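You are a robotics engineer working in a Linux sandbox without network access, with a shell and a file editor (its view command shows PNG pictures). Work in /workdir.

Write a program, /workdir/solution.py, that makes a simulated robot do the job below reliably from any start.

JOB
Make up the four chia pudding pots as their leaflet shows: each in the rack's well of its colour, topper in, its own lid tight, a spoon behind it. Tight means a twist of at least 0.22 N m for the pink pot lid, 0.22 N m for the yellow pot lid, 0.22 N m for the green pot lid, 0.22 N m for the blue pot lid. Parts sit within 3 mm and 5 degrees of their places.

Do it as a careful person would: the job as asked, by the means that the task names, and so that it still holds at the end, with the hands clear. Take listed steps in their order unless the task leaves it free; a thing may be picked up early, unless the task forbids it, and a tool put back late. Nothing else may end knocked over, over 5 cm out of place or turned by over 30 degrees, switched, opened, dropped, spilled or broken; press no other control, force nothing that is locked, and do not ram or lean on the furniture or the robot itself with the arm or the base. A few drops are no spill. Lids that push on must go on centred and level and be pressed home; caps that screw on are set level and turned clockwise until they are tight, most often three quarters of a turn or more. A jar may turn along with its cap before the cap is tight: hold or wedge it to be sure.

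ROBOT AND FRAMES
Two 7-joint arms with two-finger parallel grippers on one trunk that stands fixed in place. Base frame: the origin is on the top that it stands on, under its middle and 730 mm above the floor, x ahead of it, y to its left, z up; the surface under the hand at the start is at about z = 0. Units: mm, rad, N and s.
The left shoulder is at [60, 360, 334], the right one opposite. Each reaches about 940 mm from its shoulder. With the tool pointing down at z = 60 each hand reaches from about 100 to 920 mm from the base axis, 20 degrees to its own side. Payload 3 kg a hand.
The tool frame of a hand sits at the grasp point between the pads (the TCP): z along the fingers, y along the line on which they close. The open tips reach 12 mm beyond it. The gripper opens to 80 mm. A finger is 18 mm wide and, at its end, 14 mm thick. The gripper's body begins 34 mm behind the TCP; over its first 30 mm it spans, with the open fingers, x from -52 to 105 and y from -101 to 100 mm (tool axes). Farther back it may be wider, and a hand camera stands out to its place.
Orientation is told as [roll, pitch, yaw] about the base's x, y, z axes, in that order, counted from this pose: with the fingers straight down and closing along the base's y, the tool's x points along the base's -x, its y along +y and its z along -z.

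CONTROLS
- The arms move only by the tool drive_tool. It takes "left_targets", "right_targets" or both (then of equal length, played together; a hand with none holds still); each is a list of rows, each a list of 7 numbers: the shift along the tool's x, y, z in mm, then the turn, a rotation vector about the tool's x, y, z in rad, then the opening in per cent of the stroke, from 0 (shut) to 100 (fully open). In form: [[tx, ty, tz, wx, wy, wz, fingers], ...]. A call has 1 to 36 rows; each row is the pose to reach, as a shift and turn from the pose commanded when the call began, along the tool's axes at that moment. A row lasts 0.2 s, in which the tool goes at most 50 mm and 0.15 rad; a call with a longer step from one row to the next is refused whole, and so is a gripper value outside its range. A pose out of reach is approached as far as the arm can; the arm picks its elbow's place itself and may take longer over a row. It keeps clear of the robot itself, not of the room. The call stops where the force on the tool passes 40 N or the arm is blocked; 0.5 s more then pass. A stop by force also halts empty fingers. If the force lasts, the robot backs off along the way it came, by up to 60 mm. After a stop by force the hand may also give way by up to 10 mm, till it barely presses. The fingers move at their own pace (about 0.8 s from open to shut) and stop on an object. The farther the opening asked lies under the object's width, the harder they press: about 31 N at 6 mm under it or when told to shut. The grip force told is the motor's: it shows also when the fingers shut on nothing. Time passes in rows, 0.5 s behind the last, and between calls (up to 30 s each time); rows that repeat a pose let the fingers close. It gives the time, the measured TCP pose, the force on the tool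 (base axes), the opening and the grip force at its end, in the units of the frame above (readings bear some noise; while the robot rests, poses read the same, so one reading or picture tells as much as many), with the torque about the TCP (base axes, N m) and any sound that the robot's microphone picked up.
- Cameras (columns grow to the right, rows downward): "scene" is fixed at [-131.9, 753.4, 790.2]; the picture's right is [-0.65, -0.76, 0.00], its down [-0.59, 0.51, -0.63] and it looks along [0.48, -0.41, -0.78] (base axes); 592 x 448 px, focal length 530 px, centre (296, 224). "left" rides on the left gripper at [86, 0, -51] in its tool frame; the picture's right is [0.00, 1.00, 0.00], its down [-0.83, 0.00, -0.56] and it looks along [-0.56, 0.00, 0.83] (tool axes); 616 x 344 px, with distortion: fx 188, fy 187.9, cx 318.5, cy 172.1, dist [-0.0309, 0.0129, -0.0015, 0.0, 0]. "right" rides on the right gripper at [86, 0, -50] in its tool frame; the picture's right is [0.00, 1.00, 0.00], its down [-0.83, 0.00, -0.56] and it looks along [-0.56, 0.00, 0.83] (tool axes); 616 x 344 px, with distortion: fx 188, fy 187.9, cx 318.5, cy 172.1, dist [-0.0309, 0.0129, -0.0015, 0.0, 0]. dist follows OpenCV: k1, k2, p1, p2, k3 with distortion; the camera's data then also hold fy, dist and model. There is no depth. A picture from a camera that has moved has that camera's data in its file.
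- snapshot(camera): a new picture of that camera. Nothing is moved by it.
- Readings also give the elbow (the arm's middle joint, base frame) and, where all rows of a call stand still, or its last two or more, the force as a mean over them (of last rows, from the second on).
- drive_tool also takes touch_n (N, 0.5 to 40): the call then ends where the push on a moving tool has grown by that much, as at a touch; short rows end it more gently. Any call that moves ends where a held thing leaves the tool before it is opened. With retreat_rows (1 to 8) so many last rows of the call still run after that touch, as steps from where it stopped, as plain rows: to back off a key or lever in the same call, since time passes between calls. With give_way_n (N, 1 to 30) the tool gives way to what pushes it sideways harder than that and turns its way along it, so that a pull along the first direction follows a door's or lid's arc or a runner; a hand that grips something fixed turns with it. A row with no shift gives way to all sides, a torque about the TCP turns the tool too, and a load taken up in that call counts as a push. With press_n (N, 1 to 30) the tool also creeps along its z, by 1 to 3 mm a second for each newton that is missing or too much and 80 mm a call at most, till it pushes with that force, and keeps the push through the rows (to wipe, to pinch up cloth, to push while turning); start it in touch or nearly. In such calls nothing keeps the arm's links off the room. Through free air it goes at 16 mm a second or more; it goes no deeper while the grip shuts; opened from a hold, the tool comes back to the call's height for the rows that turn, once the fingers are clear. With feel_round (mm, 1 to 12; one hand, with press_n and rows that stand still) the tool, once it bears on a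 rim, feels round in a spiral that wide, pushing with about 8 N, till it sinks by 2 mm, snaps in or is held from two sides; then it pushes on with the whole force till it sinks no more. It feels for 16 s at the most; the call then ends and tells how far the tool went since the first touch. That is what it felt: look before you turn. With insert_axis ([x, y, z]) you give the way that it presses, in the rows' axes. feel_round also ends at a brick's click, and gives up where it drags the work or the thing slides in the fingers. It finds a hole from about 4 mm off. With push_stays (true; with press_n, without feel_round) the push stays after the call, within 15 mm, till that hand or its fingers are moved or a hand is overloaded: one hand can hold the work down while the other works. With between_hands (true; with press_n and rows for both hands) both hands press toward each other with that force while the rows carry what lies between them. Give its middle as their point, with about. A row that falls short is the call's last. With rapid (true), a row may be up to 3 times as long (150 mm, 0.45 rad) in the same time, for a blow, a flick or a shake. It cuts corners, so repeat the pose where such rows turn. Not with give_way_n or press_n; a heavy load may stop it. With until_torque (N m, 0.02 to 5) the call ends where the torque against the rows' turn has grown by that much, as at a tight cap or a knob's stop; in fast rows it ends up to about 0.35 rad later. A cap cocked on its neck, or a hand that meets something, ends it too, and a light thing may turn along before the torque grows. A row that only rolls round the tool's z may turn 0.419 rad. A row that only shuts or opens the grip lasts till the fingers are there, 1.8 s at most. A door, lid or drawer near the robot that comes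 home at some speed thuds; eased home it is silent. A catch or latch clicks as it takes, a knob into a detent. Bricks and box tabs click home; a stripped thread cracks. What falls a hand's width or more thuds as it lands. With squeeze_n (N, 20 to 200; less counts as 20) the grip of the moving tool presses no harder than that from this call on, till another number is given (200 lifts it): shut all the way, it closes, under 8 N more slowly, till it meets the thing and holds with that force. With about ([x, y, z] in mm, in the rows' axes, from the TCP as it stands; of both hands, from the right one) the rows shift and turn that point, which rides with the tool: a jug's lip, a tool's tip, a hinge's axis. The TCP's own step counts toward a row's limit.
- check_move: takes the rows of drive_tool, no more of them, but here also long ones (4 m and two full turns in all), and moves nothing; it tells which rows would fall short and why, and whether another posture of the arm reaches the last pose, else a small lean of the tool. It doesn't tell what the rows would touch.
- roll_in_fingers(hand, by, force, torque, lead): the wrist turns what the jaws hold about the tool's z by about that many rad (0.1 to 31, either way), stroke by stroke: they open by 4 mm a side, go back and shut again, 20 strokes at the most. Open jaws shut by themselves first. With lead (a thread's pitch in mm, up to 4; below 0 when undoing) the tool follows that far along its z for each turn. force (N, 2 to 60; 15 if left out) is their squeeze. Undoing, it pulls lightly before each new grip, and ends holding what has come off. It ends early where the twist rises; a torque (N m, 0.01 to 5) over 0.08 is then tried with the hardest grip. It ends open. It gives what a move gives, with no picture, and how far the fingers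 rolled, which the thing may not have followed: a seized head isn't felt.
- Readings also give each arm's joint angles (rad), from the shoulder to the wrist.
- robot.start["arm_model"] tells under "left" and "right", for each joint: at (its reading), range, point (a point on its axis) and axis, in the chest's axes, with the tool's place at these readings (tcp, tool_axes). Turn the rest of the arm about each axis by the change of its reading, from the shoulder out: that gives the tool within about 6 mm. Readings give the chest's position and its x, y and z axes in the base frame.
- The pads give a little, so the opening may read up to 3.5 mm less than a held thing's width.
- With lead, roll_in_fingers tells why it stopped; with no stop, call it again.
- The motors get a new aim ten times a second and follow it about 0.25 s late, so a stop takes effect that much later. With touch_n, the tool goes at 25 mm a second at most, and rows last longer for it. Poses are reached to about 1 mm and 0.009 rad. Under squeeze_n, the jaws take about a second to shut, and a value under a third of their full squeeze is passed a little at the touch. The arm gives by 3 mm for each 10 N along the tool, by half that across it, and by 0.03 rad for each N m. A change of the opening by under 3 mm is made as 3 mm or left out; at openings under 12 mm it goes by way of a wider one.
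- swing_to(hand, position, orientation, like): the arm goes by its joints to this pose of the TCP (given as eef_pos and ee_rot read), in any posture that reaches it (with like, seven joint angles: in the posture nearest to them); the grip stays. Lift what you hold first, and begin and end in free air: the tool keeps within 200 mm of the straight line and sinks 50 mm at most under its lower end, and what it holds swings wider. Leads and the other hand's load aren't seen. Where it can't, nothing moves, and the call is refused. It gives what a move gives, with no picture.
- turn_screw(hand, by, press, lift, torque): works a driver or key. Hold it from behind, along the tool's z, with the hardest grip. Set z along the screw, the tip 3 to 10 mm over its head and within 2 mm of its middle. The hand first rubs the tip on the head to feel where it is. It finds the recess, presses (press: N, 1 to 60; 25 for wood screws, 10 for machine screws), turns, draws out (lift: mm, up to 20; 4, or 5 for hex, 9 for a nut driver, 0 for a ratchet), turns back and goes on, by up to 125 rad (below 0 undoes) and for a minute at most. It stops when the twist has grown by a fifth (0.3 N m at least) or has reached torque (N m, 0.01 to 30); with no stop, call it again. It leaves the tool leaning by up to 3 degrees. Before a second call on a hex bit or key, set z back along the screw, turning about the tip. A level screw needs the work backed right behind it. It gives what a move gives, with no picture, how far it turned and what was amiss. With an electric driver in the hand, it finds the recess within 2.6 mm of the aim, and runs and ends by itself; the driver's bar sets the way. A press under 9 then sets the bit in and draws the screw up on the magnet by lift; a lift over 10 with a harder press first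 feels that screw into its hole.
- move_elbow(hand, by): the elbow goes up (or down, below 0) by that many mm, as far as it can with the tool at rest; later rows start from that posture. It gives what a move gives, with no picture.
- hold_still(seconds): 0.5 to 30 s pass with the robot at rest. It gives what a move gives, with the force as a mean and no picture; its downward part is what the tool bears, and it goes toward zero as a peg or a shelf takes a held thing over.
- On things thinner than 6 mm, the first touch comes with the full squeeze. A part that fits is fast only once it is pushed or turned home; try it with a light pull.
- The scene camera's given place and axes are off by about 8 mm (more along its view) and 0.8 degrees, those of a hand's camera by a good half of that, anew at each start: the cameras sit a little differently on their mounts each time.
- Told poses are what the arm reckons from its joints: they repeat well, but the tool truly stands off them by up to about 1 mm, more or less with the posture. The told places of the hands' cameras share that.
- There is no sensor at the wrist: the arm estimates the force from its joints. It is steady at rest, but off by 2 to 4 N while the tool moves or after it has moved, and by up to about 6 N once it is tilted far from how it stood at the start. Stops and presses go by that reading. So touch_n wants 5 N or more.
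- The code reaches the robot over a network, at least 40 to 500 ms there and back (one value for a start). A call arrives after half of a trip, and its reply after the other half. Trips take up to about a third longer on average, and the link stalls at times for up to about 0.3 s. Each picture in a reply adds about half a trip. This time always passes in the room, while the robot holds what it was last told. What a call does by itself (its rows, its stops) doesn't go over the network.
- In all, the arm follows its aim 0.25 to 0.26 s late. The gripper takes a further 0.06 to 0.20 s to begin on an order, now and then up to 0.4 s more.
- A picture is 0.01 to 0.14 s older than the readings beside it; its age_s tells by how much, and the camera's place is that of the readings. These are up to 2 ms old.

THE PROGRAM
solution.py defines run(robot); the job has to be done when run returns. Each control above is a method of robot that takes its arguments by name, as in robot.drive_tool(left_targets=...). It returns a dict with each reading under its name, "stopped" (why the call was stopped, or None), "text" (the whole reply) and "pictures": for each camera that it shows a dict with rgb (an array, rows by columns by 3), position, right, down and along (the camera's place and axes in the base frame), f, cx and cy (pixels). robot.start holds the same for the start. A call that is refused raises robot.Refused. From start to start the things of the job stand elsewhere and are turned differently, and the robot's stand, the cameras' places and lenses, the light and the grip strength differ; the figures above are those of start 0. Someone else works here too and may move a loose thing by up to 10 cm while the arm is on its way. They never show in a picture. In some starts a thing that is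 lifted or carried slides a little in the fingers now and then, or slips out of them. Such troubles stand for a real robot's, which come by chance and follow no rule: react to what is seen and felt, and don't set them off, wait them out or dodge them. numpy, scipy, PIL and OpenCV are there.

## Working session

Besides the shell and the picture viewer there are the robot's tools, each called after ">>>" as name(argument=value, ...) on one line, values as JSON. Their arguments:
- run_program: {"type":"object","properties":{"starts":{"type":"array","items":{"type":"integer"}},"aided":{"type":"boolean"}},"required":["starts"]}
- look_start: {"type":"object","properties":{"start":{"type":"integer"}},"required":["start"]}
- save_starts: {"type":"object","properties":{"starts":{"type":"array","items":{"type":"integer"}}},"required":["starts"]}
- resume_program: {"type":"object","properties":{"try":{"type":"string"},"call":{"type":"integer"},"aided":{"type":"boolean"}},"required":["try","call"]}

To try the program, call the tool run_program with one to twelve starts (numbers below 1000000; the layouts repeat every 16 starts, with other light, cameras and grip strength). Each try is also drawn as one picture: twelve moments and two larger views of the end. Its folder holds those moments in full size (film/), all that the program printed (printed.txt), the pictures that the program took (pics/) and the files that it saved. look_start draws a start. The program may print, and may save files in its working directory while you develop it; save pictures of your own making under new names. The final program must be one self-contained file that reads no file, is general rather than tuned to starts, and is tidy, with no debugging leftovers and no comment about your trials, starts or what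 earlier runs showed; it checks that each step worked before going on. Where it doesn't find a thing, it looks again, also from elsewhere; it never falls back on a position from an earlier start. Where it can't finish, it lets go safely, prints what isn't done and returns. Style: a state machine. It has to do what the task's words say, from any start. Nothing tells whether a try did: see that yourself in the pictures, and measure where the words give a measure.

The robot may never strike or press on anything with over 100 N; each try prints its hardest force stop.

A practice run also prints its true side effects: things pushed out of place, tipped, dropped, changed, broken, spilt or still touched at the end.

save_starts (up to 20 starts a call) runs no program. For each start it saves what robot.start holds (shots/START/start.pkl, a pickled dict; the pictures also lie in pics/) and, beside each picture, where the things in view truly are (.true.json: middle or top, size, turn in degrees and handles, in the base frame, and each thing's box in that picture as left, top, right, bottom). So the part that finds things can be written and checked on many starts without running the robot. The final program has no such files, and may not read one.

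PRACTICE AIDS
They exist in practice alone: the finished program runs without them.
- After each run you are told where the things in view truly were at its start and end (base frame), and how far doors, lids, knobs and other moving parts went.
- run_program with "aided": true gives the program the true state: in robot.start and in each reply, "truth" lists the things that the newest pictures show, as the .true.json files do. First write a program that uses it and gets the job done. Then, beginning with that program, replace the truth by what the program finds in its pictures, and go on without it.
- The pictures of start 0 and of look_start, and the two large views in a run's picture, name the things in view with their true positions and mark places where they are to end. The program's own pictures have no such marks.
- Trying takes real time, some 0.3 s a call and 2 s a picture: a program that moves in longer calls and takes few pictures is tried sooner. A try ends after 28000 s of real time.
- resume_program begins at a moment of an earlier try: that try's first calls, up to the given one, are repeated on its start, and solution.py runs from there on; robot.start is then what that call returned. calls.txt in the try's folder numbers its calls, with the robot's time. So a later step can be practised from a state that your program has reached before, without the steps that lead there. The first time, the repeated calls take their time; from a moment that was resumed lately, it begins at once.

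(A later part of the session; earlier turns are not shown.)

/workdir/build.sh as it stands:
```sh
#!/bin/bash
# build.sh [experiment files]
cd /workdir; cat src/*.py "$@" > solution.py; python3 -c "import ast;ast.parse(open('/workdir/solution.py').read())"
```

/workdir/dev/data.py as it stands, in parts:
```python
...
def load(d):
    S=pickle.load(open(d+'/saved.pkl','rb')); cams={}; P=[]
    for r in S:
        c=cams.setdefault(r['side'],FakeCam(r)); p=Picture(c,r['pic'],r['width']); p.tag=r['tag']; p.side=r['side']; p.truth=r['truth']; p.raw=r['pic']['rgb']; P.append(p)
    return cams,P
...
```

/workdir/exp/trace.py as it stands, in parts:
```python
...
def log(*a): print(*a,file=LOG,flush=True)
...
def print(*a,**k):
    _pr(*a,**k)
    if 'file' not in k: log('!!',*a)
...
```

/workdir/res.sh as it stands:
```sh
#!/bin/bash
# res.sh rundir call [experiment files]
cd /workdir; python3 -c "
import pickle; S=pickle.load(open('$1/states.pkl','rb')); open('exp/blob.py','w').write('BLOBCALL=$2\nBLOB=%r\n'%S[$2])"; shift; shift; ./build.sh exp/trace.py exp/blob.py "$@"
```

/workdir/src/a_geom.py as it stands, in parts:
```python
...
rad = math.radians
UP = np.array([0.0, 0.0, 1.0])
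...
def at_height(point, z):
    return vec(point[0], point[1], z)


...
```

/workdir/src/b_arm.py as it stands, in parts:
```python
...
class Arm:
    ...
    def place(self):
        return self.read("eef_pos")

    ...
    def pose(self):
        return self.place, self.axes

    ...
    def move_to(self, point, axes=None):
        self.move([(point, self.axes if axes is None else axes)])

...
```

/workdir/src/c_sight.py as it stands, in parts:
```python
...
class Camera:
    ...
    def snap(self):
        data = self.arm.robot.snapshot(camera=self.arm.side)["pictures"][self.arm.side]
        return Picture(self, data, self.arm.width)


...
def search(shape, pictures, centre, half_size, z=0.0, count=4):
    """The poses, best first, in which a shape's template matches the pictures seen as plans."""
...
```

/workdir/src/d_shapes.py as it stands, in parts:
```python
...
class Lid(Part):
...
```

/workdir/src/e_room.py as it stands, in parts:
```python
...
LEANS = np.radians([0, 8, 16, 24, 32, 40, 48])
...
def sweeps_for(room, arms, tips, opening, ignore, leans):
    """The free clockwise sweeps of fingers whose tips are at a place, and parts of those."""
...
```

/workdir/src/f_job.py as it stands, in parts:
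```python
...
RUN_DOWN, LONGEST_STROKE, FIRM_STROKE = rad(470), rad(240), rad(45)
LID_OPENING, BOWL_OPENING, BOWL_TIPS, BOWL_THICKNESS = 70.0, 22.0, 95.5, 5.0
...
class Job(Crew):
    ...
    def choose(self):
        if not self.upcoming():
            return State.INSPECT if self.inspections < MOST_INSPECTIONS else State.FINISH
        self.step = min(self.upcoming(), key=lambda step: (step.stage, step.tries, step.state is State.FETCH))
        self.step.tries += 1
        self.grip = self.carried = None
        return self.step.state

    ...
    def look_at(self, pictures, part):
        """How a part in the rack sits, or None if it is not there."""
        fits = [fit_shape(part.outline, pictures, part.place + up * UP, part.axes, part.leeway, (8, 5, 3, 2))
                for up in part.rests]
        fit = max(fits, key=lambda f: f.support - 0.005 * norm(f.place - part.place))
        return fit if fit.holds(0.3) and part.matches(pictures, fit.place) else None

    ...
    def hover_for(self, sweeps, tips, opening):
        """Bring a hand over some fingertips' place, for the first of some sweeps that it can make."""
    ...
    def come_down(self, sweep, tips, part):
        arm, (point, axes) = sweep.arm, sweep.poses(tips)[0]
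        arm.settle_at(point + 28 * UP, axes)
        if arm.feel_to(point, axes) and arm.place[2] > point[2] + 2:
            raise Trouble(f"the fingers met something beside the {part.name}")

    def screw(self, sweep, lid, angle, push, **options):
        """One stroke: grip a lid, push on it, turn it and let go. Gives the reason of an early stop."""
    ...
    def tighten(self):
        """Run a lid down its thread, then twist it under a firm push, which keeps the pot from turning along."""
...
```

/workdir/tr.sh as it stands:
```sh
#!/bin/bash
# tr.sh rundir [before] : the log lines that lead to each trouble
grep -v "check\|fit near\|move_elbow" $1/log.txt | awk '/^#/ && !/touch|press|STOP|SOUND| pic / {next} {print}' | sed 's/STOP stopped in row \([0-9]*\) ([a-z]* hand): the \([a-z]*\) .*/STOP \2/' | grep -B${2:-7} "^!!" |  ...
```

>>> run_program(starts=[1011])

```text
start 1011: the program ran to its end; ended at 52 s after 326 calls; force stops 0; side effects: none; picture: runs/038_start1011/film.png
truly, at the start (base frame, mm): white pot rack middle [323.0, 150.0, 20.0], turned -90.0 degrees; pink pudding pot middle [320.0, -150.0, 39.0], turned -79.0 degrees; strawberry topper middle [115.0, -89.0, 13.0], turned -64.0 degrees; bamboo spoon middle [457.0, 176.0, 20.0], turned 89.0 degrees; yellow pudding pot middle [478.0, 306.0, 39.0], turned -102.0 degrees; granola topper middle [164.0, 242.0, 13.0], turned -110.0 degrees; bamboo spoon middle [457.0, 130.0, 20.0], turned 89.0 degrees; green pudding pot middle [326.0, 476.0, 39.0], turned 101.0 degrees; strawberry topper middle [201.0, 332.0, 13.0], turned -74.0 degrees; bamboo spoon middle [456.0, 84.0, 20.0], turned 89.0 degrees; blue pudding pot middle [460.0, -54.0, 39.0], turned -94.0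 degrees; granola topper middle [384.0, -67.0, 13.0], turned -101.0 degrees; bamboo spoon middle [456.0, 38.0, 20.0], turned 89.0 degrees; pink pot lid middle [193.0, 431.0, 14.0], turned -27.0 degrees; yellow pot lid middle [230.0, -91.0, 14.0], turned -54.0 degrees; green pot lid middle [514.0, -184.0, 14.0], turned -111.0 degrees
truly, at the end (base frame, mm): white pot rack middle [323.0, 150.0, 20.0], turned -90.0 degrees; pink pudding pot middle [320.0, -150.0, 39.0], turned -79.0 degrees; strawberry topper middle [115.0, -89.0, 13.0], turned -64.0 degrees; bamboo spoon middle [457.0, 176.0, 20.0], turned 89.0 degrees; yellow pudding pot middle [478.0, 306.0, 39.0], turned -102.0 degrees; granola topper middle [164.0, 242.0, 13.0], turned -110.0 degrees; bamboo spoon middle [457.0, 130.0, 20.0], turned 89.0 degrees; green pudding pot middle [326.0, 476.0, 39.0], turned 101.0 degrees; strawberry topper middle [201.0, 332.0, 13.0], turned -74.0 degrees; bamboo spoon middle [456.0, 84.0, 20.0], turned 89.0 degrees; blue pudding pot middle [460.0, -54.0, 39.0], turned -94.0 degrees; granola topper middle [384.0, -67.0, 13.0], turned -101.0 degrees; bamboo spoon middle [456.0, 38.0, 20.0], turned 89.0 degrees; pink pot lid middle [193.0, 431.0, 14.0], turned -27.0 degrees; yellow pot lid middle [230.0, -91.0, 14.0], turned -54.0 degrees; green pot lid middle [514.0, -184.0, 14.0], turned -111.0 degrees
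(193, 352) bearing -3 r 133
 -20 bbbbbb-b-b-b-bbbbb
   0 bbbbb-bb-----bbbbb
  16 -bbbb-bbbbb----bb-
  32 -----bbbb-bbb-----
  48 ---b-bb+++++bbbb--
  60 ---bbbb+++++bbbbb-
(161, 250) bearing -47 r 149
 -20 pppbbbbb--------pp
   0 bbb-----b---bbb--b
  16 bb------------b-bb
  32 bb----bbbbbbbb-b--
  48 ---bbbb+++++bbb-b-
  60 ---bbbp+++++pbbbbb
(230, 340) bearing -7 r 171
 -20 p++pbbb----bb-bbp+
   0 pppbbbbp---b--bbbp
  16 --b-b--pbbbpbb----
  32 ----bb+++++++b----
  48 ----bb+++++++bbb--
  60 --bbbb+++++++bbb--
```

```bash
cd /workdir && for s in 1006 1012; do echo $s;  W=125 ./tr.sh runs/036_start$s 60 | grep -B36 "not come down" | grep -v "l3 \|r3 " | tail -22; done
```

```text
1006
#507 l16 t1156 [310.5 391.1  95.8] [-47.8  23.7] F [-0.9  2.4  6.4] Mz -0.26 w58.5 press_n=10.0
#513 l16 t1171 [310.6 390.7  94.5] [-48.4  24.6] F [-1.2  3.6  6.1] Mz -0.30 w58.1 press_n=10.0
#519 l16 t1186 [310.1 390.6  92.9] [-48.   24.4] F [0.3 4.6 9.2] Mz -0.13 w58.8 press_n=10.0
#525 l16 t1200 [311.4 390.7  92.3] [-47.9  24.3] F [0.  2.  7.9] Mz -0.06 w58.8 press_n=10.0
#534 l7 t1218 [310.8 391.3  90.1] [24.6 23.3] F [-1.1  0.7 20.1] Mz 0.24 w58.8 press_n=29.0
#543 l7 t1235 [312.3 391.6  91.3] [24.8 23.7] F [-4.6  0.  27.7] Mz 0.23 w58.8 press_n=29.0 until_torque=0.28
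#552 l7 t1251 [312.4 391.8  84.8] [24.9 23.7] F [-3.8  1.5 25.5] Mz 0.11 w58.8 press_n=29.0 until_torque=0.28
#561 l7 t1266 [311.8 391.1  91.2] [25.  23.6] F [-4.5  1.7 27.6] Mz 0.22 w58.8 press_n=29.0 until_torque=0.28
#570 l7 t1283 [312.5 391.5  90.1] [24.7 23.9] F [-5.3  0.9 28.8] Mz 0.21 w58.8 press_n=29.0 until_torque=0.28
#574 pic 85
   fit yellow lid [310.2 390.9  73.2] d [-0.1  0.4  1.2] tilt 0.3 sup 0.75 n 86
   look_at [310.2 390.9  73.2] tilt 0.3 sup 0.75
!! yellow lid tight: the yellow lid has not come down tight
1012
#483 l16 t949 [308.8 222.5  95.3] [-69.1  15.7] F [-1.1 -0.2 10.2] Mz 0.13 w58.7 press_n=10.0
#489 l16 t963 [308.7 222.6  93.8] [-68.8  15.8] F [-3.4  1.1 12.3] Mz 0.03 w58.8 press_n=10.0
#495 l16 t976 [308.8 222.2  93.1] [-68.6  15.8] F [-1.3  0.   7.8] Mz -0.03 w58.2 press_n=10.0
#501 l16 t990 [309.  222.6  91.1] [-68.8  16.2] F [0.2 0.9 6.5] Mz -0.09 w58.1 press_n=10.0
#510 l7 t1005 [310.6 222.8  84.7] [ 4.1 15.9] F [-2.6  1.4 24.1] Mz 0.34 w58.0 press_n=29.0
#519 l7 t1019 [311.  223.4  83.9] [ 4.  15.8] F [-2.8  1.5 25. ] Mz 0.24 w58.0 press_n=29.0 until_torque=0.28
#528 l7 t1034 [310.1 222.9  82.3] [ 4.  15.4] F [-1.8  4.1 21.5] Mz 0.25 w58.1 press_n=29.0 until_torque=0.28
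#537 l7 t1048 [310.9 223.4  84.7] [ 4.1 16. ] F [-2.1  0.9 25.8] Mz 0.18 w58.0 press_n=29.0 until_torque=0.28
#546 l7 t1064 [310.7 222.5  78.6] [ 3.9 15.7] F [ 0.1  1.5 20.5] Mz 0.25 w57.8 press_n=29.0 until_torque=0.28
#550 pic 55
   fit blue lid [305.  223.8  72.4] d [-3.2  0.6  0.4] tilt 0.5 sup 0.86 n 128
   look_at [305.  223.8  72.4] tilt 0.5 sup 0.86
!! blue lid tight: the blue lid has not come down tight
```

```bash
cd /workdir && grep -n "pic \|approach\|^!!\|fit \(yellow\|green\) pot\|^==" runs/036_start1006/log.txt | sed -n 12,200p | awk -F: '$1<420' | cut -d: -f2- | sed 's/d \[.*tilt 0.0//' | cut -c1-80 | awk '/ pic /{printf "p%s ",$3; next} {print}' | head -70
```

```text
   fit yellow pot [464.5 571.9   0. ]  sup 0.79 n 412
   fit green pot [367.8 661.6   0. ]  sup 0.64 n 238
== fetch pink pot in its well
   approach left [330.5  31.9   0. ] cost 15 yaw 60 lean 32
p10 == insert pink pot in its well
p11 p12 == check pink pot in its well
p13 p14 == fetch yellow pot in its well
   approach left [464.5 571.9   0. ] cost 12 yaw 90 lean 16
p15    fit yellow pot [464.4 570.6   0. ]  sup 0.94 n 60
!! yellow pot in its well: the fingers closed to 0 mm instead of on the yellow p
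== release yellow pot in its well
== check yellow pot in its well
== look_round yellow pot in its well
p16 p17 p18 p19    fit yellow pot [387.2 603.    0. ]  sup 0.60 n 111
p20 p21 p22 p23 == fetch green pot in its well
!! green pot in its well: the part has not been found
== release green pot in its well
== check green pot in its well
== look_round green pot in its well
p24 p25 p26 p27    fit green pot [368.2 661.7   0. ]  sup 0.37 n 30
p28 p29    fit yellow pot [386.8 601.9   0. ]  sup 0.61 n 74
p30 p31 == fetch blue pot in its well
   approach left [457.5 193.3   0. ] cost 6 yaw 0 lean 8
p32 == insert blue pot in its well
p33 p34 == fetch yellow pot in its well
   approach left [386.8 601.9   0. ] cost 10 yaw 40 lean 24
p35    fit yellow pot [387.3 601.3   0. ]  sup 0.73 n 47
!! yellow pot in its well: the fingers met something beside the yellow pot
== release yellow pot in its well
== check yellow pot in its well
== look_round yellow pot in its well
p36 p37 p38 p39    fit green pot [368.2 661.2   0. ]  sup 0.41 n 34
p40 p41    fit yellow pot [386.7 601.7   0. ]  sup 0.69 n 97
p42 p43 == fetch green pot in its well
!! green pot in its well: the part has not been found
== release green pot in its well
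== check green pot in its well
== look_round green pot in its well
p44 p45 p46 p47    fit green pot [368.7 661.    0. ]  sup 0.36 n 29
p48 p49    fit yellow pot [387.1 601.7   0. ]  sup 0.58 n 81
p50 p51 == fetch yellow pot in its well
   approach left [387.1 601.7   0. ] cost 12 yaw 310 lean 24
p52    fit yellow pot [386.8 601.7   0. ]  sup 0.92 n 57
== insert yellow pot in its well
p53    fit yellow pot [307.5 393.1  65.6] d [-0.7 -0.3  0.6] tilt 0.2 sup 0.87 n 45
   fit yellow pot [308.  392.9  61.7] d [-0.2 -0.5  1.7] tilt 0.3 sup 0.88 n 46
   fit yellow pot [308.6 392.6  57.1] d [ 0.4 -0.8  2.1] tilt 0.9 sup 0.83 n 43
   fit yellow pot [309.2 392.4  52.6] d [ 1.1 -1.   2.6] tilt 1.4 sup 0.83 n 43
p54    fit yellow pot [307.4 393.    6. ] d [ 0.2  0.2 -0. ] tilt 0.2 sup 0.62 n 31
== fetch green pot in its well
!! green pot in its well: the part has not been found
== release green pot in its well
== check green pot in its well
== look_round green pot in its well
```

```bash
cd /workdir && grep -n "STATE\|== tighten\|hover_for" runs/036_start1012/log.txt | sed -n 10,32p | tr '\n' '|' | cut -c1-900; cat > exp/tight.py <<'E'
def rel(job,colour):
    T=job.worker.robot.snapshot(camera=job.worker.side)['truth']
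    p=[t for t in T if t['name'].startswith(colour+' pudding')]; l=[t for t in T if t['name'].startswith(colour+' pot lid')]
    return 'pot %s lid %s rel %.1f z %.2f'%(p[0]['yaw'],l[0]['yaw'],(l[0]['yaw']-p[0]['yaw'])%360,l[0]['centre'][2]) if p and l else 'unseen'
_screw=Job.screw
def screw2(self,sweep,lid,angle,push,**o):
    r=_screw(self,sweep,lid,angle,push,**o); print('%.0f %.0f'%(math.degrees(angle),push),'T' if o else ' ',str(r)[30:45],rel(self,self.step.colour)); return r
Job.screw=screw2
def experiment(job):
    job.choose()
    for k in range(2):
        try: job.tighten()
        except Trouble as t: print(t)
        job.step.tries+=1
E
ls runs/036_start1012; grep -c "" runs/036_start1012/calls.txt
```

```text
376:STATE 242|377:== tighten pink lid tight|379:   hover_for left lean 16 93 -> -42|429:STATE 289|465:STATE 310|466:== tighten yellow lid tight|468:   hover_for left lean 24 71 -> -54|537:STATE 376|569:STATE 395|570:== tighten green lid tight|572:   hover_for left lean 24 51 -> -74|633:STATE 453|665:STATE 472|666:== tighten blue lid tight|669:   hover_for left lean 16 49 -> -106|765:STATE 560|766:== tighten blue lid tight|769:   hover_for left lean 16 -2 -> -102|830:STATE 619|883:STATE 646|887:   hover_for left lean 0 -60 -> 89|897:STATE 656|965:STATE 697|
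calls.txt
film
film.png
fits.pkl
log.txt
pics
printed.txt
saved.pkl
solution.py
states.pkl
world.pkl
861
```

```bash
cd /workdir && ./res.sh runs/036_start1012 472 exp/tight.py; sed -n '472,473p' runs/036_start1012/calls.txt | cut -c1-120
```

```text
472 928.5 s snapshot
473 931.8 s check_move
```

>>> resume_program(try="runs/036_start1012", call=472, aided=true)

```text
start 1012: the program ran to its end; ended at 1138 s after 130 calls; force stops 1, the hardest at 40 N; side effects: none; picture: runs/039_start1012/film.png
truly, at the start (base frame, mm): white pot rack middle [323.0, 350.0, 20.0], turned -90.0 degrees; pink pudding pot middle [392.0, 34.0, 39.0], turned -29.0 degrees; bamboo spoon middle [460.0, 412.0, 20.0], turned 92.0 degrees; yellow pudding pot middle [484.0, 493.0, 39.0], turned -86.0 degrees; granola topper middle [128.0, 526.0, 13.0], turned -92.0 degrees; bamboo spoon middle [461.0, 366.0, 20.0], turned 92.0 degrees; green pudding pot middle [341.0, 666.0, 39.0], turned -91.0 degrees; strawberry topper middle [363.0, 590.0, 13.0], turned -66.0 degrees; bamboo spoon middle [463.0, 320.0, 20.0], turned 92.0 degrees; blue pudding pot middle [444.0, 184.0, 39.0], turned -60.0 degrees; granola topper middle [353.0, 135.0, 13.0], turned -93.0 degrees; bamboo spoon middle [464.0, 274.0, 20.0], turned 92.0 degrees; pink pot lid middle [152.0, 626.0, 14.0], turned -82.0 degrees; yellow pot lid middle [185.0, 243.0, 14.0], turned -100.0 degrees; green pot lid middle [499.0, 51.0, 14.0], turned -70.0 degrees; blue pot lid middle [548.0, 645.0, 14.0], turned -94.0 degrees
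truly, at the end (base frame, mm): white pot rack middle [324.0, 352.0, 20.0], turned -90.0 degrees; pink pudding pot middle [309.0, 482.0, 45.0], turned 77.0 degrees; strawberry topper middle [309.0, 309.0, 84.0], turned 95.0 degrees; bamboo spoon middle [460.0, 412.0, 20.0], turned 92.0 degrees; yellow pudding pot middle [309.0, 396.0, 45.0], turned -57.0 degrees; granola topper middle [308.0, 223.0, 84.0], turned -20.0 degrees; bamboo spoon middle [461.0, 366.0, 20.0], turned 92.0 degrees; green pudding pot middle [309.0, 309.0, 45.0], turned 69.0 degrees; strawberry topper middle [309.0, 482.0, 84.0], turned -130.0 degrees; bamboo spoon middle [463.0, 320.0, 20.0], turned 92.0 degrees; blue pudding pot middle [309.0, 224.0, 45.0], turned 52.0 degrees; granola topper middle [309.0, 395.0, 84.0], turned -165.0 degrees; bamboo spoon middle [464.0, 274.0, 20.0], turned 92.0 degrees; pink pot lid middle [309.0, 482.0, 86.0], turned 98.0 degrees; yellow pot lid middle [309.0, 396.0, 86.0], turned 71.0 degrees; green pot lid middle [309.0, 309.0, 86.0], turned 122.0 degrees
118 10    unseen
118 10    unseen
118 10    unseen
118 10    unseen
45 29    unseen
45 29 T the force on th pot -147.0 lid 123.0 rel 270.0 z 86.00
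45 29 T the torque grew pot -152.0 lid 118.0 rel 270.0 z 86.00
94 18    unseen
94 18    unseen
94 18    unseen
94 18    unseen
94 18    unseen
45 29    unseen
45 29 T the torque grew unseen
```

```bash
cd /workdir && grep "^#.* l[0-9]* t" runs/039_start1012/log.txt | sed -n 22,125p | grep -A2 "press_n=29.0" | sed 's/STOP stopped in row \([0-9]*\) ([a-z]* hand): the \([a-z]*\) .*/STOP \1 \2/' | cut -c1-130 | head -40; ls exp
```

```text
#513 l3 t1002 [309.5 223.3  89.7] [48.5 15.9] F [-5.7 -1.1 30.5] Mz 0.14 w58.7 press_n=29.0
#514 l7 t1004 [310.8 223.2  89.5] [ 4.4 15.7] F [-2.8  2.7 28.9] Mz 0.18 w58.7 press_n=29.0
#515 l2 t1005 [308.3 223.4  90.1] [ 3.8 15.8] F [ 1.5 -0.2  0.5] Mz 0.09 w58.5
#516 l2 t1006 [307.9 223.6  90.7] [ 3.8 15.8] F [-0.3  0.   0.3] Mz 0.08 w69.4
--
#523 l3 t1016 [309.2 222.5  91.3] [48.6 16. ] F [-5.4 -1.  27.7] Mz 0.08 w58.7 press_n=29.0
#524 l7 t1017 [309.4 222.8  90.2] [47.7 15.9] F [-1.4 -0.7  2.7] Mz 0.27 w58.4 press_n=29.0 until_torque=0.28 STOP 2 force
#525 l2 t1018 [309.4 222.8  90.1] [47.7 15.9] F [-0.7 -0.7  1. ] Mz 0.28 w70.4
#527 l2 t1020 [309.3 223.   90.1] [47.7 15.9] F [-1.1 -0.6  1.1] Mz 0.26 w58.4
--
#531 l3 t1025 [310.  223.   86.9] [47.6 16. ] F [-6.3 -1.3 23.7] Mz -0.01 w58.2 press_n=29.0
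#532 l7 t1026 [310.  222.9  84.6] [38.8 15.8] F [-1.3 -1.1 -2.2] Mz 0.20 w58.0 press_n=29.0 until_torque=0.28 STOP 3 torque
#533 l2 t1027 [310.1 223.   84.5] [38.8 15.8] F [-1.3 -0.8 -0.1] Mz 0.26 w69.9
#535 l3 t1029 [309.7 223.7 130. ] [38.8 15.8] F [-0.8 -0.3 -0.7] Mz 0.20 w69.9
--
#586 l3 t1119 [311.3 222.9  91.6] [ 3.3 15.7] F [-6.8  2.  28.5] Mz 0.13 w58.4 press_n=29.0
#587 l7 t1121 [311.7 222.2  84.7] [-41.4  15.8] F [-3.5  1.8 25.2] Mz 0.29 w58.0 press_n=29.0
#588 l2 t1122 [309.8 223.5  85.6] [-41.8  15.6] F [ 0.  -2.3 -1.3] Mz 0.07 w58.0
#589 l2 t1123 [309.9 223.5  86.2] [-41.8  16.1] F [-1.4 -0.1  0.8] Mz -0.10 w69.9
--
#596 l3 t1133 [310.4 223.6  91. ] [ 3.4 15.8] F [-6.4  2.7 29. ] Mz 0.01 w58.2 press_n=29.0
#597 l7 t1134 [311.  223.6  88.4] [-6.4 15.9] F [-2.4  0.8  9.9] Mz 0.28 w58.0 press_n=29.0 until_torque=0.28 STOP 3 torque
#598 l2 t1135 [310.4 223.8  91.5] [-6.4 16. ] F [ 0.1 -0.6 -0.7] Mz 0.00 w58.0
#599 l2 t1137 [310.1 223.7  92.2] [-6.4 16. ] F [ 0.  -0.8 -1. ] Mz 0.11 w69.9
blob.py
e1.py
e2.py
e3.py
e30.py
e31.py
e32.py
e33.py
e34.py
e35.py
e36.py
e4.py
e5.py
near.py
park.py
tight.py
trace.py
util.py
```

```bash
cd /workdir && cat > exp/tight.py <<'E'
def rel(job,colour):
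    arm=job.worker; pose=arm.pose; T=[]
    arm.move_to(arm.place+70*UP)
    for cam in (arm.side,'scene'): T+=arm.robot.r.snapshot(camera=cam)['truth']; NCALL[0]+=1
    p=[t for t in T if t['name'].startswith(colour+' pudding')]; l=[t for t in T if t['name'].startswith(colour+' pot lid')]
    arm.move_to(at_height(pose[0],90.5),pose[1])
    return 'pot %s lid %s rel %.1f z %.2f'%(p[0]['yaw'],l[0]['yaw'],(l[0]['yaw']-p[0]['yaw'])%360,l[0]['centre'][2]) if p and l else 'unseen %d %d'%(len(p),len(l))
def experiment(job):
    job.choose(); self=job
    room, inside = self.room, self.room.rack.contents[self.step.colour]
    lid = inside[-1]
    sweeps = sweeps_for(room, self.arms.values(), lid.place + (Lid.tips - 2) * UP, LID_OPENING, inside, LEANS[:5])
    sweeps.sort(key=lambda s: 0.1 * s.cost + 4 * s.lean + 0.5 * (s.arm in self.parked) - min(s.span, math.pi))
    sweep = self.hover_for(sweeps, lid.place + Lid.tips * UP, LID_OPENING)
    arm = sweep.arm; print(self.step.colour,arm.side,math.degrees(sweep.lean))
    fit = self.look_at([arm.camera.snap()], lid)
    lid.place = at_height(fit.place, lid.place[2])
    self.come_down(sweep, lid.place + Lid.tips * UP, lid)
    strokes = math.ceil(RUN_DOWN / min(sweep.span, LONGEST_STROKE))
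    for _ in range(strokes): self.screw(sweep, lid, RUN_DOWN / strokes, 10)
    print('down',rel(job,self.step.colour))
    for push in (10,10,18,18,24,24,29,29,29):
        r=self.screw(sweep,lid,rad(45),push); print(push,str(r)[30:45],'z %.0f'%arm.place[2],rel(job,self.step.colour))
E
./res.sh runs/036_start1012 472 exp/tight.py
```

```text
(no output)
```

>>> resume_program(try="runs/036_start1012", call=472, aided=true)

```text
start 1012: the program ran to its end; ended at 1130 s after 140 calls; force stops 0; side effects: none; picture: runs/040_start1012/film.png
truly, at the start (base frame, mm): white pot rack middle [323.0, 350.0, 20.0], turned -90.0 degrees; pink pudding pot middle [392.0, 34.0, 39.0], turned -29.0 degrees; bamboo spoon middle [460.0, 412.0, 20.0], turned 92.0 degrees; yellow pudding pot middle [484.0, 493.0, 39.0], turned -86.0 degrees; granola topper middle [128.0, 526.0, 13.0], turned -92.0 degrees; bamboo spoon middle [461.0, 366.0, 20.0], turned 92.0 degrees; green pudding pot middle [341.0, 666.0, 39.0], turned -91.0 degrees; strawberry topper middle [363.0, 590.0, 13.0], turned -66.0 degrees; bamboo spoon middle [463.0, 320.0, 20.0], turned 92.0 degrees; blue pudding pot middle [444.0, 184.0, 39.0], turned -60.0 degrees; granola topper middle [353.0, 135.0, 13.0], turned -93.0 degrees; bamboo spoon middle [464.0, 274.0, 20.0], turned 92.0 degrees; pink pot lid middle [152.0, 626.0, 14.0], turned -82.0 degrees; yellow pot lid middle [185.0, 243.0, 14.0], turned -100.0 degrees; green pot lid middle [499.0, 51.0, 14.0], turned -70.0 degrees; blue pot lid middle [548.0, 645.0, 14.0], turned -94.0 degrees
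truly, at the end (base frame, mm): white pot rack middle [323.0, 351.0, 20.0], turned -90.0 degrees; pink pudding pot middle [308.0, 481.0, 45.0], turned 76.0 degrees; strawberry topper middle [308.0, 308.0, 84.0], turned 94.0 degrees; bamboo spoon middle [460.0, 412.0, 20.0], turned 92.0 degrees; yellow pudding pot middle [308.0, 395.0, 45.0], turned -58.0 degrees; granola topper middle [307.0, 223.0, 84.0], turned 146.0 degrees; bamboo spoon middle [461.0, 366.0, 20.0], turned 92.0 degrees; green pudding pot middle [307.0, 309.0, 45.0], turned 69.0 degrees; strawberry topper middle [309.0, 481.0, 84.0], turned -130.0 degrees; bamboo spoon middle [463.0, 320.0, 20.0], turned 92.0 degrees; blue pudding pot middle [306.0, 222.0, 45.0], turned -141.0 degrees; granola topper middle [308.0, 394.0, 84.0], turned -165.0 degrees; bamboo spoon middle [464.0, 274.0, 20.0], turned 92.0 degrees; pink pot lid middle [308.0, 481.0, 86.0], turned 98.0 degrees; yellow pot lid middle [308.0, 395.0, 86.0], turned 71.0 degrees; green pot lid middle [307.0, 309.0, 86.0], turned 122.0 degrees
blue left 16.0
down unseen 2 0
10  z 91 unseen 2 0
10  z 90 unseen 2 0
18  z 91 unseen 2 0
18  z 91 unseen 2 0
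24  z 88 unseen 2 0
24  z 92 unseen 2 0
29  z 84 unseen 2 0
29  z 84 unseen 2 0
29  z 82 unseen 2 0
```

```bash
cd /workdir && ./res.sh runs/036_start1012 395 exp/tight.py
```

```text
(no output)
```

>>> resume_program(try="runs/036_start1012", call=395, aided=true)

```text
start 1012: the program ran to its end; ended at 988 s after 139 calls; force stops 0; side effects: none; picture: runs/041_start1012/film.png
truly, at the start (base frame, mm): white pot rack middle [323.0, 350.0, 20.0], turned -90.0 degrees; pink pudding pot middle [392.0, 34.0, 39.0], turned -29.0 degrees; bamboo spoon middle [460.0, 412.0, 20.0], turned 92.0 degrees; yellow pudding pot middle [484.0, 493.0, 39.0], turned -86.0 degrees; granola topper middle [128.0, 526.0, 13.0], turned -92.0 degrees; bamboo spoon middle [461.0, 366.0, 20.0], turned 92.0 degrees; green pudding pot middle [341.0, 666.0, 39.0], turned -91.0 degrees; strawberry topper middle [363.0, 590.0, 13.0], turned -66.0 degrees; bamboo spoon middle [463.0, 320.0, 20.0], turned 92.0 degrees; blue pudding pot middle [444.0, 184.0, 39.0], turned -60.0 degrees; granola topper middle [353.0, 135.0, 13.0], turned -93.0 degrees; bamboo spoon middle [464.0, 274.0, 20.0], turned 92.0 degrees; pink pot lid middle [152.0, 626.0, 14.0], turned -82.0 degrees; yellow pot lid middle [185.0, 243.0, 14.0], turned -100.0 degrees; green pot lid middle [499.0, 51.0, 14.0], turned -70.0 degrees; blue pot lid middle [548.0, 645.0, 14.0], turned -94.0 degrees
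truly, at the end (base frame, mm): white pot rack middle [324.0, 352.0, 20.0], turned -90.0 degrees; pink pudding pot middle [308.0, 481.0, 45.0], turned 77.0 degrees; strawberry topper middle [309.0, 308.0, 84.0], turned 170.0 degrees; bamboo spoon middle [460.0, 412.0, 20.0], turned 92.0 degrees; yellow pudding pot middle [308.0, 395.0, 45.0], turned -57.0 degrees; granola topper middle [309.0, 223.0, 84.0], turned -162.0 degrees; bamboo spoon middle [461.0, 366.0, 20.0], turned 92.0 degrees; green pudding pot middle [308.0, 308.0, 45.0], turned 145.0 degrees; strawberry topper middle [309.0, 481.0, 84.0], turned -130.0 degrees; bamboo spoon middle [463.0, 320.0, 20.0], turned 92.0 degrees; blue pudding pot middle [308.0, 223.0, 45.0], turned -90.0 degrees; granola topper middle [309.0, 395.0, 84.0], turned -165.0 degrees; bamboo spoon middle [464.0, 274.0, 20.0], turned 92.0 degrees; pink pot lid middle [308.0, 481.0, 86.0], turned 98.0 degrees; yellow pot lid middle [308.0, 395.0, 86.0], turned 71.0 degrees; green pot lid middle [308.0, 308.0, 86.0], turned -163.0 degrees
green left 24.000000000000004
down pot 174.0 lid -130.0 rel 56.0 z 86.00
10  z 93 pot 129.0 lid -175.0 rel 56.0 z 86.00
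10  z 94 pot 85.0 lid 140.0 rel 55.0 z 86.00
18  z 92 pot 40.0 lid 95.0 rel 55.0 z 86.00
18  z 94 pot -4.0 lid 50.0 rel 54.0 z 86.00
24  z 92 pot -48.0 lid 6.0 rel 54.0 z 86.00
24  z 92 pot -92.0 lid -38.0 rel 54.0 z 86.00
29  z 92 pot -135.0 lid -82.0 rel 53.0 z 86.00
29  z 92 pot -179.0 lid -126.0 rel 53.0 z 86.00
29  z 86 pot 145.0 lid -163.0 rel 52.0 z 86.00
```

```bash
cd /workdir && cat > dev/t_mz.py <<'E'
import re,glob,numpy as np
def parse(l):
    m=re.match(r'#\d+ ([lr])(\d+) t\d+ \[(.*?)\] \[(.*?)\] F \[(.*?)\] Mz (\S+) w(\S+)(.*)',l)
    if m: return dict(n=int(m[2]),p=np.array(m[3].split(),float),o=np.array(m[4].split(),float),F=np.array(m[5].split(),float),M=float(m[6]),w=float(m[7]),rest=m[8])
for d in sorted(glob.glob('/workdir/runs/03[4-6]*')):
    L=[x for x in map(parse,open(d+'/log.txt')) if x]; out=[]; sl=[]
    for i,x in enumerate(L):
        if re.search(r'press_n=(29|30).0$',x['rest']) and x['n']>4:
            j=next(k for k in range(i,i+4) if L[k]['w']>65); k=max(k for k in range(i-8,i) if 'press' not in L[k]['rest'])
            out.append('l%.0f F%.0f M%.2f/%.2f dz%.0f'%(x['o'][1],x['F'][2],x['M']-L[k]['M'],x['M']-L[j]['M'],x['p'][2]-L[k]['p'][2]))
    print(d[-4:],' | '.join(out))
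E
python3 dev/t_mz.py; grep -rn "grip_force" runs/036_start1012/calls.txt | head -2
```

```text
1002 l16 F25 M-0.02/0.23 dz-3 | l24 F27 M0.20/0.24 dz-4 | l15 F31 M0.19/0.26 dz-1
1003 l0 F25 M0.40/0.32 dz-14 | l1 F24 M0.11/0.22 dz-13 | l0 F20 M0.02/0.22 dz-17 | l-0 F22 M0.36/0.19 dz-17
1004 l1 F28 M0.24/0.26 dz-1
1005 l16 F27 M0.40/0.26 dz-2 | l23 F27 M0.17/0.34 dz-1 | l24 F26 M0.23/0.21 dz-1 | l16 F29 M0.27/0.29 dz-1
1006 l24 F22 M0.00/0.19 dz-8 | l24 F24 M-0.05/0.11 dz-9 | l16 F26 M0.04/0.31 dz-3
1007 l16 F22 M0.13/-0.09 dz-15 | l0 F16 M-0.06/-0.03 dz-25 | l-0 F18 M0.15/0.19 dz-22 | l-0 F23 M0.42/0.55 dz-25
1008 l24 F27 M0.30/-0.01 dz-0 | l24 F28 M-0.19/0.05 dz-1 | l8 F31 M0.34/0.48 dz-1 | l-0 F31 M0.26/0.57 dz-8
1009 l-0 F30 M0.23/0.21 dz-1 | l-0 F30 M0.43/0.34 dz-0
1004 l-0 F28 M0.43/0.32 dz-0 | l1 F30 M0.29/0.17 dz-1 | l1 F26 M0.37/0.41 dz-2 | l-0 F26 M0.15/0.07 dz-1
1006 l24 F24 M0.19/0.14 dz-7 | l23 F20 M0.10/0.30 dz-2 | l24 F27 M0.11/0.20 dz-2 | l16 F22 M0.17/0.12 dz-8 | l24 F19 M0.06/0.26 dz-8
1009 l16 F28 M0.28/0.25 dz-0 | l-0 F24 M0.03/0.23 dz0 | l-0 F28 M0.13/0.02 dz-0 | l0 F30 M0.35/0.32 dz-0
1010 l-0 F27 M0.29/0.19 dz-11 | l-0 F25 M0.19/0.14 dz-6 | l0 F26 M0.30/0.25 dz-6
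1011 l24 F30 M0.26/0.19 dz-1 | l8 F23 M0.45/0.19 dz-6 | l-0 F28 M0.33/0.21 dz-6
1012 l16 F19 M0.21/0.12 dz-4 | l24 F30 M0.15/0.06 dz-1 | l23 F27 M-0.07/0.12 dz-2 | l16 F24 M0.32/0.30 dz-7 | l16 F22 M0.08/0.26 dz-5
1013 l-0 F21 M0.39/0.28 dz-5 | l0 F27 M0.61/0.17 dz-2 | l0 F27 M0.19/0.21 dz-4 | l0 F24 M0.25/0.17 dz-7
1014 l16 F27 M0.49/0.19 dz-0 | l-0 F24 M0.22/0.30 dz-3 | l24 F29 M0.25/0.22 dz-0
```

```bash
cd /workdir && grep -l "until_torque\|press" exp/e*.py; ls runs | tr '\n' ' ' | sed 's/_start/:/g' | cut -c1-700; python3 - <<'E'
import pickle
S=pickle.load(open('/workdir/runs/041_start1012/saved.pkl','rb'))
for t in S[-1]['truth']:
    if 'green' in t['name'] or 'rack' in t['name']: print(t)
E
for f in exp/e3[1-4].py; do echo "## $f"; head -c 900 $f; done
```

```text
exp/e32.py
exp/e33.py
exp/e35.py
exp/e36.py
002:5 003:0 004:0 005:0 006:0 007:0 008:0 009:0 010:0 011:0 012:0 013:0 014:0 015:0 016:1001 016:1018 016:1035 016:1052 016:1069 016:1086 016:1103 016:1111 017:1001 018:1001 019:1001 020:1001 021:1001 022:1001 023:1001 024:1001 025:1001 026:1001 027:1001 028:1001 029:1001 030:1001 031:1001 031:1002 032:1001 032:1002 033:1002 034:1002 034:1003 035:1004 035:1005 035:1006 035:1007 035:1008 035:1009 036:1004 036:1006 036:1009 036:1010 036:1011 036:1012 036:1013 036:1014 037:1011 038:1011 039:1012 040:1012 041:1012 
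{'name': 'white pot rack', 'centre': [323.0, 352.0, 20.0], 'size': [340.0, 102.0, 40.0], 'yaw': -90.0, 'tilt': 0, 'foot_top_z': [0.0, 40.0]}
{'name': 'green pudding pot', 'centre': [308.0, 308.0, 45.0], 'size': [54.0, 54.0, 78.0], 'yaw': -171.0, 'tilt': 0, 'foot_top_z': [6.0, 84.0]}
{'name': 'green pot lid', 'centre': [308.0, 308.0, 91.0], 'size': [59.0, 59.0, 28.0], 'yaw': -20.0, 'tilt': 0, 'foot_top_z': [78.0, 105.0]}
## exp/e31.py
def experiment(job):
    L,R=job.arms['left'],job.arms['right']
    job.step=[s for s in job.steps if s.text=='yellow lid on'][0]
    job.fetch()
    log(R.read('joint angles').tolist())
    opts=seat_yaws(job.room,R,job.load,'yellow'); log([(round(c,1),round(math.degrees(y))) for c,y in opts])
    rack=job.room.rack; load=job.load
    for c,yaw in opts[:6]:
        point,_=load.tool_pose(at_height(rack.point(rack.seat(load.part,'yellow')),load.part.entry+ABOVE),yaw)
        way=job.room.route(R,point,yaw,load.lean,load)
        some=way[::-math.ceil(len(way)/36)][::-1]
        log(round(math.degrees(yaw)),len(way),len(some),R.robot.r.check_move(**R.rows(some))['text'])
    yaw=opts[0][1]
    point,_=load.tool_pose(at_height(rack.point(rack.seat(load.part,'yellow')),load.part.entry+ABOVE),yaw)
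    way=job.room.route(R,point,yaw,load.lean,load)
    for p,a in way: log(p,np.degrees(yaw_and## exp/e32.py
def experiment(job):
    room=job.room; lid=room.rack.contents['pink'][2]
    sw=sweeps_for(room,job.arms.values(),lid.place,lid.tips,lid.width+12,room.rack.contents['pink'],LEANS[:5])
    for s in sw: log(s.arm.side,'lean %.0f first %.0f span %.0f'%tuple(np.degrees([s.lean,s.first,s.span])))
    s=max(sw,key=lambda s:min(s.span,3)-3*s.lean); arm=s.arm
    point=lid.place+(lid.tips+tip_drop(s.lean))*UP
    arm.opening=lid.width+12
    job.go(arm,point+45*UP,s.first,s.lean)
    pic=arm.camera.snap()
    f=fit_shape(lid.outline,[pic],lid.place,lid.axes,vec(3,3,4,.03,.03,0),(8,5,3,2))
    point=f.place+(lid.tips+tip_drop(s.lean))*UP
    ax=attitude(s.first,s.lean)
    arm.settle_at(point+30*UP,ax); arm.feel_to(point,ax)
    tot=0
    for k in range(int(math.ceil(rad(800)/s.span))):
        arm.set_opening(0)
        arm.stay(6,press_n=30,insert_axis=arm.downward())
        for a,b in zip(np## exp/e33.py
def rel(arm,tag):
    arm.camera.snap(); T=SAVED[-1]['truth'] or []
    lid=[t for t in T if t['name']=='pink pot lid']; pot=[t for t in T if t['name']=='pink pudding pot']
    if lid and pot: log('REL',tag,(lid[0]['yaw']-pot[0]['yaw'])%360,'pot',pot[0]['yaw'],pot[0]['centre'],pot[0]['tilt'],'F',arm.force,'Mz %.2f'%arm.read('moment')[2])
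    else: log('REL',tag,'unseen')
def experiment(job):
    room=job.room; lid=room.rack.contents['pink'][2]
    sw=sweeps_for(room,job.arms.values(),lid.place,lid.tips,lid.width+12,room.rack.contents['pink'],LEANS[:5])
    s=max(sw,key=lambda s:min(s.span,3)-3*s.lean); arm=s.arm
    point=lid.place+(lid.tips+tip_drop(s.lean))*UP
    arm.opening=lid.width+12
    job.go(arm,point+45*UP,s.first,s.lean)
    pic=arm.camera.snap()
    f=fit_shape(lid.outline,[pic],lid.place,lid.axes,vec(3,3,4,.03,.03,0),(8,5,3,2))
    point=f.place+(lid.tips+tip_drop(s.lean))*## exp/e34.py
def rel(arm,tag):
    arm.camera.snap(); T=SAVED[-1]['truth'] or []
    lid=[t for t in T if t['name']=='pink pot lid']; pot=[t for t in T if t['name']=='pink pudding pot']
    L,R=JOB[0].arms['left'],JOB[0].arms['right']
    if lid and pot: log('REL',tag,(lid[0]['yaw']-pot[0]['yaw'])%360,'lid',lid[0]['yaw'],'pot',pot[0]['yaw'],pot[0]['centre'],pot[0]['tilt'],'F',arm.force,'Mz %.2f  other %.2f'%(arm.read('moment')[2],arm.readings['right_moment'][2]),'yaw %.1f'%math.degrees(yaw_and_lean(arm.axes)[0]))
    else: log('REL',tag,'unseen')
    return pot
def experiment(job):
    L,R=job.arms['left'],job.arms['right']
    L.readings=R.readings=L.robot.start
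    L.set_opening(0); yaw,lean=yaw_and_lean(L.axes)
    L.move_to(L.place+150*UP)
    p=vec(560,150,340)
    L.move(sum(L.arc(L.pose,p,rad(20),lean,300,0),[]))
    pot=rel(L,'lifted')[0]
    c=vec(*pot['centre'])-8*UP; ax=attitude(rad(46),ra
```

```bash
cd /workdir && for d in runs/02[0-9]_*; do n=$(grep -c REL $d/log.txt 2>/dev/null); [ "$n" -gt 0 ] 2>/dev/null && { echo "## $d"; grep REL $d/log.txt | sed 's/\[[0-9. ,-]*\] 0 F/F/' | cut -c1-110 | head -24; }; done; tail -n +14 exp/e34.py; tail -n +8 exp/e36.py
```

```text
## runs/026_start1001
REL P8 253.0 pot 19.0 F [-0.2  3.7  8.8] Mz 0.16
REL P8 101.0 pot 17.0 F [2.3 2.7 8. ] Mz 0.00
REL P8 75.0 pot 17.0 F [ 0.  -0.2  7. ] Mz -0.06
REL P8 50.0 pot 16.0 F [-0.4  2.   7.4] Mz 0.00
REL P8 25.0 pot 16.0 F [-0.2  2.6  9.5] Mz 0.00
REL P8 359.0 pot 16.0 F [-0.2  2.4  7.4] Mz -0.05
REL P8 333.0 pot 16.0 F [-0.5  2.7  5.6] Mz 0.04
REL P8 326.0 pot -3.0 F [0.4 2.8 5.3] Mz 0.07
REL P8 325.0 pot -27.0 [306.0, 479.0, 45.0] 1 F [-0.2  0.   7.5] Mz 0.01
REL P8 325.0 pot -52.0 [306.0, 480.0, 45.0] 1 F [1.4 4.7 5.7] Mz 0.05
REL P8 324.0 pot -78.0 [306.0, 480.0, 45.0] 1 F [1.9 4.6 5.4] Mz -0.05
REL P8 325.0 pot -104.0 [305.0, 480.0, 46.0] 1 F [2.6 3.3 5.8] Mz -0.07
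REL P8 324.0 pot -129.0 [306.0, 480.0, 46.0] 1 F [2.8 3.6 7.3] Mz 0.03
REL P8 324.0 pot -155.0 [305.0, 480.0, 46.0] 1 F [1.7 1.1 5.2] Mz 0.00
REL P15 324.0 pot 180.0 [305.0, 479.0, 45.0] 1 F [-1.7 -3.5 16.1] Mz 0.07
REL P15 324.0 pot 154.0 F [-2.2 -1.2 14.4] Mz -0.02
REL P15 323.0 pot 128.0 [305.0, 480.0, 45.0] 1 F [-1.6 -0.7 16.4] Mz 0.00
REL P15 323.0 pot 103.0 [305.0, 480.0, 45.0] 1 F [-0.9  2.7 13. ] Mz 0.19
REL P15 323.0 pot 77.0 [305.0, 480.0, 45.0] 1 F [-1.2  4.2 12.5] Mz 0.01
REL P15 323.0 pot 51.0 [306.0, 480.0, 45.0] 1 F [-0.6  4.  14.8] Mz 0.11
REL P22 323.0 pot 26.0 F [-0.5 -1.  20.8] Mz 0.16
REL P22 323.0 pot 0.0 F [-5.9 -1.4 28.3] Mz 0.22
REL P22 322.0 pot -25.0 F [-1.6  2.4 19.2] Mz -0.01
REL P22 322.0 pot -51.0 F [-3.2  2.2 21.5] Mz 0.06
## runs/027_start1001
REL lifted 320.0 lid -168.0 pot -128.0 [422.0, 60.0, 292.0] 1 F [ 0.6  2.3 -2.8] Mz -0.03  other 0.05 yaw 20.3
## runs/028_start1001
REL lifted 320.0 lid -168.0 pot -128.0 [562.0, 149.0, 291.0] 1 F [ 0.7  1.2 -1.5] Mz -0.05  other 0.09 yaw 20.
REL held 320.0 lid -168.0 pot -128.0 [562.0, 149.0, 291.0] 1 F [ 2.5 -0.5 -1.9] Mz -0.03  other -0.10 yaw 20.3
REL step 320.0 lid -169.0 pot -129.0 [562.0, 149.0, 291.0] 1 F [ 3.  -1.1 -2.6] Mz 0.40  other -0.60 yaw 19.4
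REL step 320.0 lid -170.0 pot -130.0 [562.0, 149.0, 291.0] 1 F [ 1.7 -2.3 -1.5] Mz 0.67  other -0.76 yaw 18.4
REL step 319.0 lid -171.0 pot -130.0 [562.0, 149.0, 291.0] 1 F [ 2.3 -3.  -2.5] Mz 0.87  other -0.96 yaw 17.2
REL step 318.0 lid -172.0 pot -130.0 [562.0, 149.0, 291.0] 1 F [ 0.8 -3.4 -3.4] Mz 1.09  other -0.93 yaw 16.0
REL step 317.0 lid -174.0 pot -131.0 [562.0, 149.0, 291.0] 1 F [ 0.  -3.7 -2.5] Mz 1.20  other -1.15 yaw 14.8
REL step 316.0 lid -175.0 pot -131.0 [562.0, 149.0, 291.0] 1 F [ 1.1 -3.4 -3.4] Mz 1.17  other -1.19 yaw 13.5
REL step 316.0 lid -176.0 pot -132.0 [562.0, 149.0, 291.0] 1 F [ 0.3 -2.9 -4. ] Mz 1.19  other -1.38 yaw 12.1
REL step 316.0 lid -177.0 pot -133.0 [562.0, 149.0, 291.0] 1 F [ 0.9 -4.  -3.8] Mz 0.99  other -1.18 yaw 10.5
REL step 315.0 lid -179.0 pot -134.0 [561.0, 149.0, 291.0] 1 F [ 0.9 -4.3 -3.4] Mz 1.01  other -1.30 yaw 8.8
REL step 315.0 lid 180.0 pot -135.0 [561.0, 149.0, 291.0] 1 F [ 1.5 -3.5 -2.8] Mz 1.11  other -1.32 yaw 7.3
REL step 314.0 lid 178.0 pot -136.0 [561.0, 148.0, 291.0] 1 F [ 1.7 -3.2 -2.5] Mz 1.13  other -1.24 yaw 5.8
REL step 314.0 lid 177.0 pot -137.0 [561.0, 149.0, 291.0] 1 F [ 1.3 -4.  -2.4] Mz 1.20  other -1.39 yaw 4.5
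REL step 313.0 lid 176.0 pot -137.0 [561.0, 149.0, 291.0] 1 F [ 1.7 -3.4 -2.1] Mz 1.30  other -1.35 yaw 3.2
REL step 312.0 lid 174.0 pot -138.0 [561.0, 149.0, 291.0] 1 F [ 0.9 -3.3 -2.7] Mz 1.21  other -1.34 yaw 1.6
    L.move(sum(L.arc(L.pose,p,rad(20),lean,300,0),[]))
    pot=rel(L,'lifted')[0]
    c=vec(*pot['centre'])-8*UP; ax=attitude(rad(46),rad(-75)); R.opening=80
    R.readings=R.robot.swing_to(hand='right',position=[300.,-300.,400.],orientation=[0.,0.,0.3],like=[0.3,-0.5,0.,2.4,0.,1.2,0.])
    R.move([(vec(430,-100,350),attitude(rad(46),rad(-20))),(c-110*ax[:,2],ax)])
    R.settle_at(c-60*ax[:,2],ax); R.feel_to(c,ax); R.set_opening(0)
    L.stay(3); rel(L,'held')
    for k in range(14):
        y=yaw_and_lean(L.axes)[0]
        L.send([(L.place,rot_z(-rad(1.5)*j/3)@L.axes) for j in (1,2,3)])
        rel(L,'step')
    sweeps.sort(key=lambda s: 4 * s.lean - min(s.span, math.pi))
    sweep = job.hover_for(sweeps, lid.place + Lid.tips * UP, opening)
    arm=sweep.arm
    def tr():
        T=arm.robot.snapshot(camera=arm.side)['truth']
        g=lambda n:next(t for t in T if t['name']==n)
        return g('pink pot lid')['yaw'],g('pink pudding pot')['yaw'],g('pink pot lid')['centre'][2]
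    log('RES',tr())
    job.close_on(sweep, lid.place + Lid.tips * UP, lid, Lid.width)
    total=0
    for push,tau,ang in [(10,.1,60),(30,.3,60),(30,.3,60),(30,.2,60),(30,.15,60),(20,.2,60),(10,.1,120),(10,.1,60),(30,.3,60),(30,.3,60),(30,.3,60)]:
        arm.set_opening(0); z0=arm.place[2]
        arm.stay(4, **arm.pressing(push)); z1=arm.place[2]
        turned, tight = arm.spin(-rad(ang), until_torque=tau, **arm.pressing(push)); total-=turned; z2=arm.place[2]
        arm.ease_off(); arm.set_opening(opening)
        lid.place[2] = max(lid.place[2] + THREAD_DEPTH * turned / THREAD_TURN, Lid.seat - THREAD_DEPTH)
        log('RES push',push,'tau',tau,'turned %.0f total %.0f'%(math.degrees(turned),math.degrees(total)),bool(tight),'z %.1f %.1f %.1f'%(z0,z1,z2),tr())
        point = lid.place + (Lid.tips + tip_drop(sweep.lean)) * UP
        arm.move(Sweep(arm, sweep.lean, sweep.first + turned, sweep.first).poses(point))
        arm.settle_at(point,attitude(sweep.first,sweep.lean))
```

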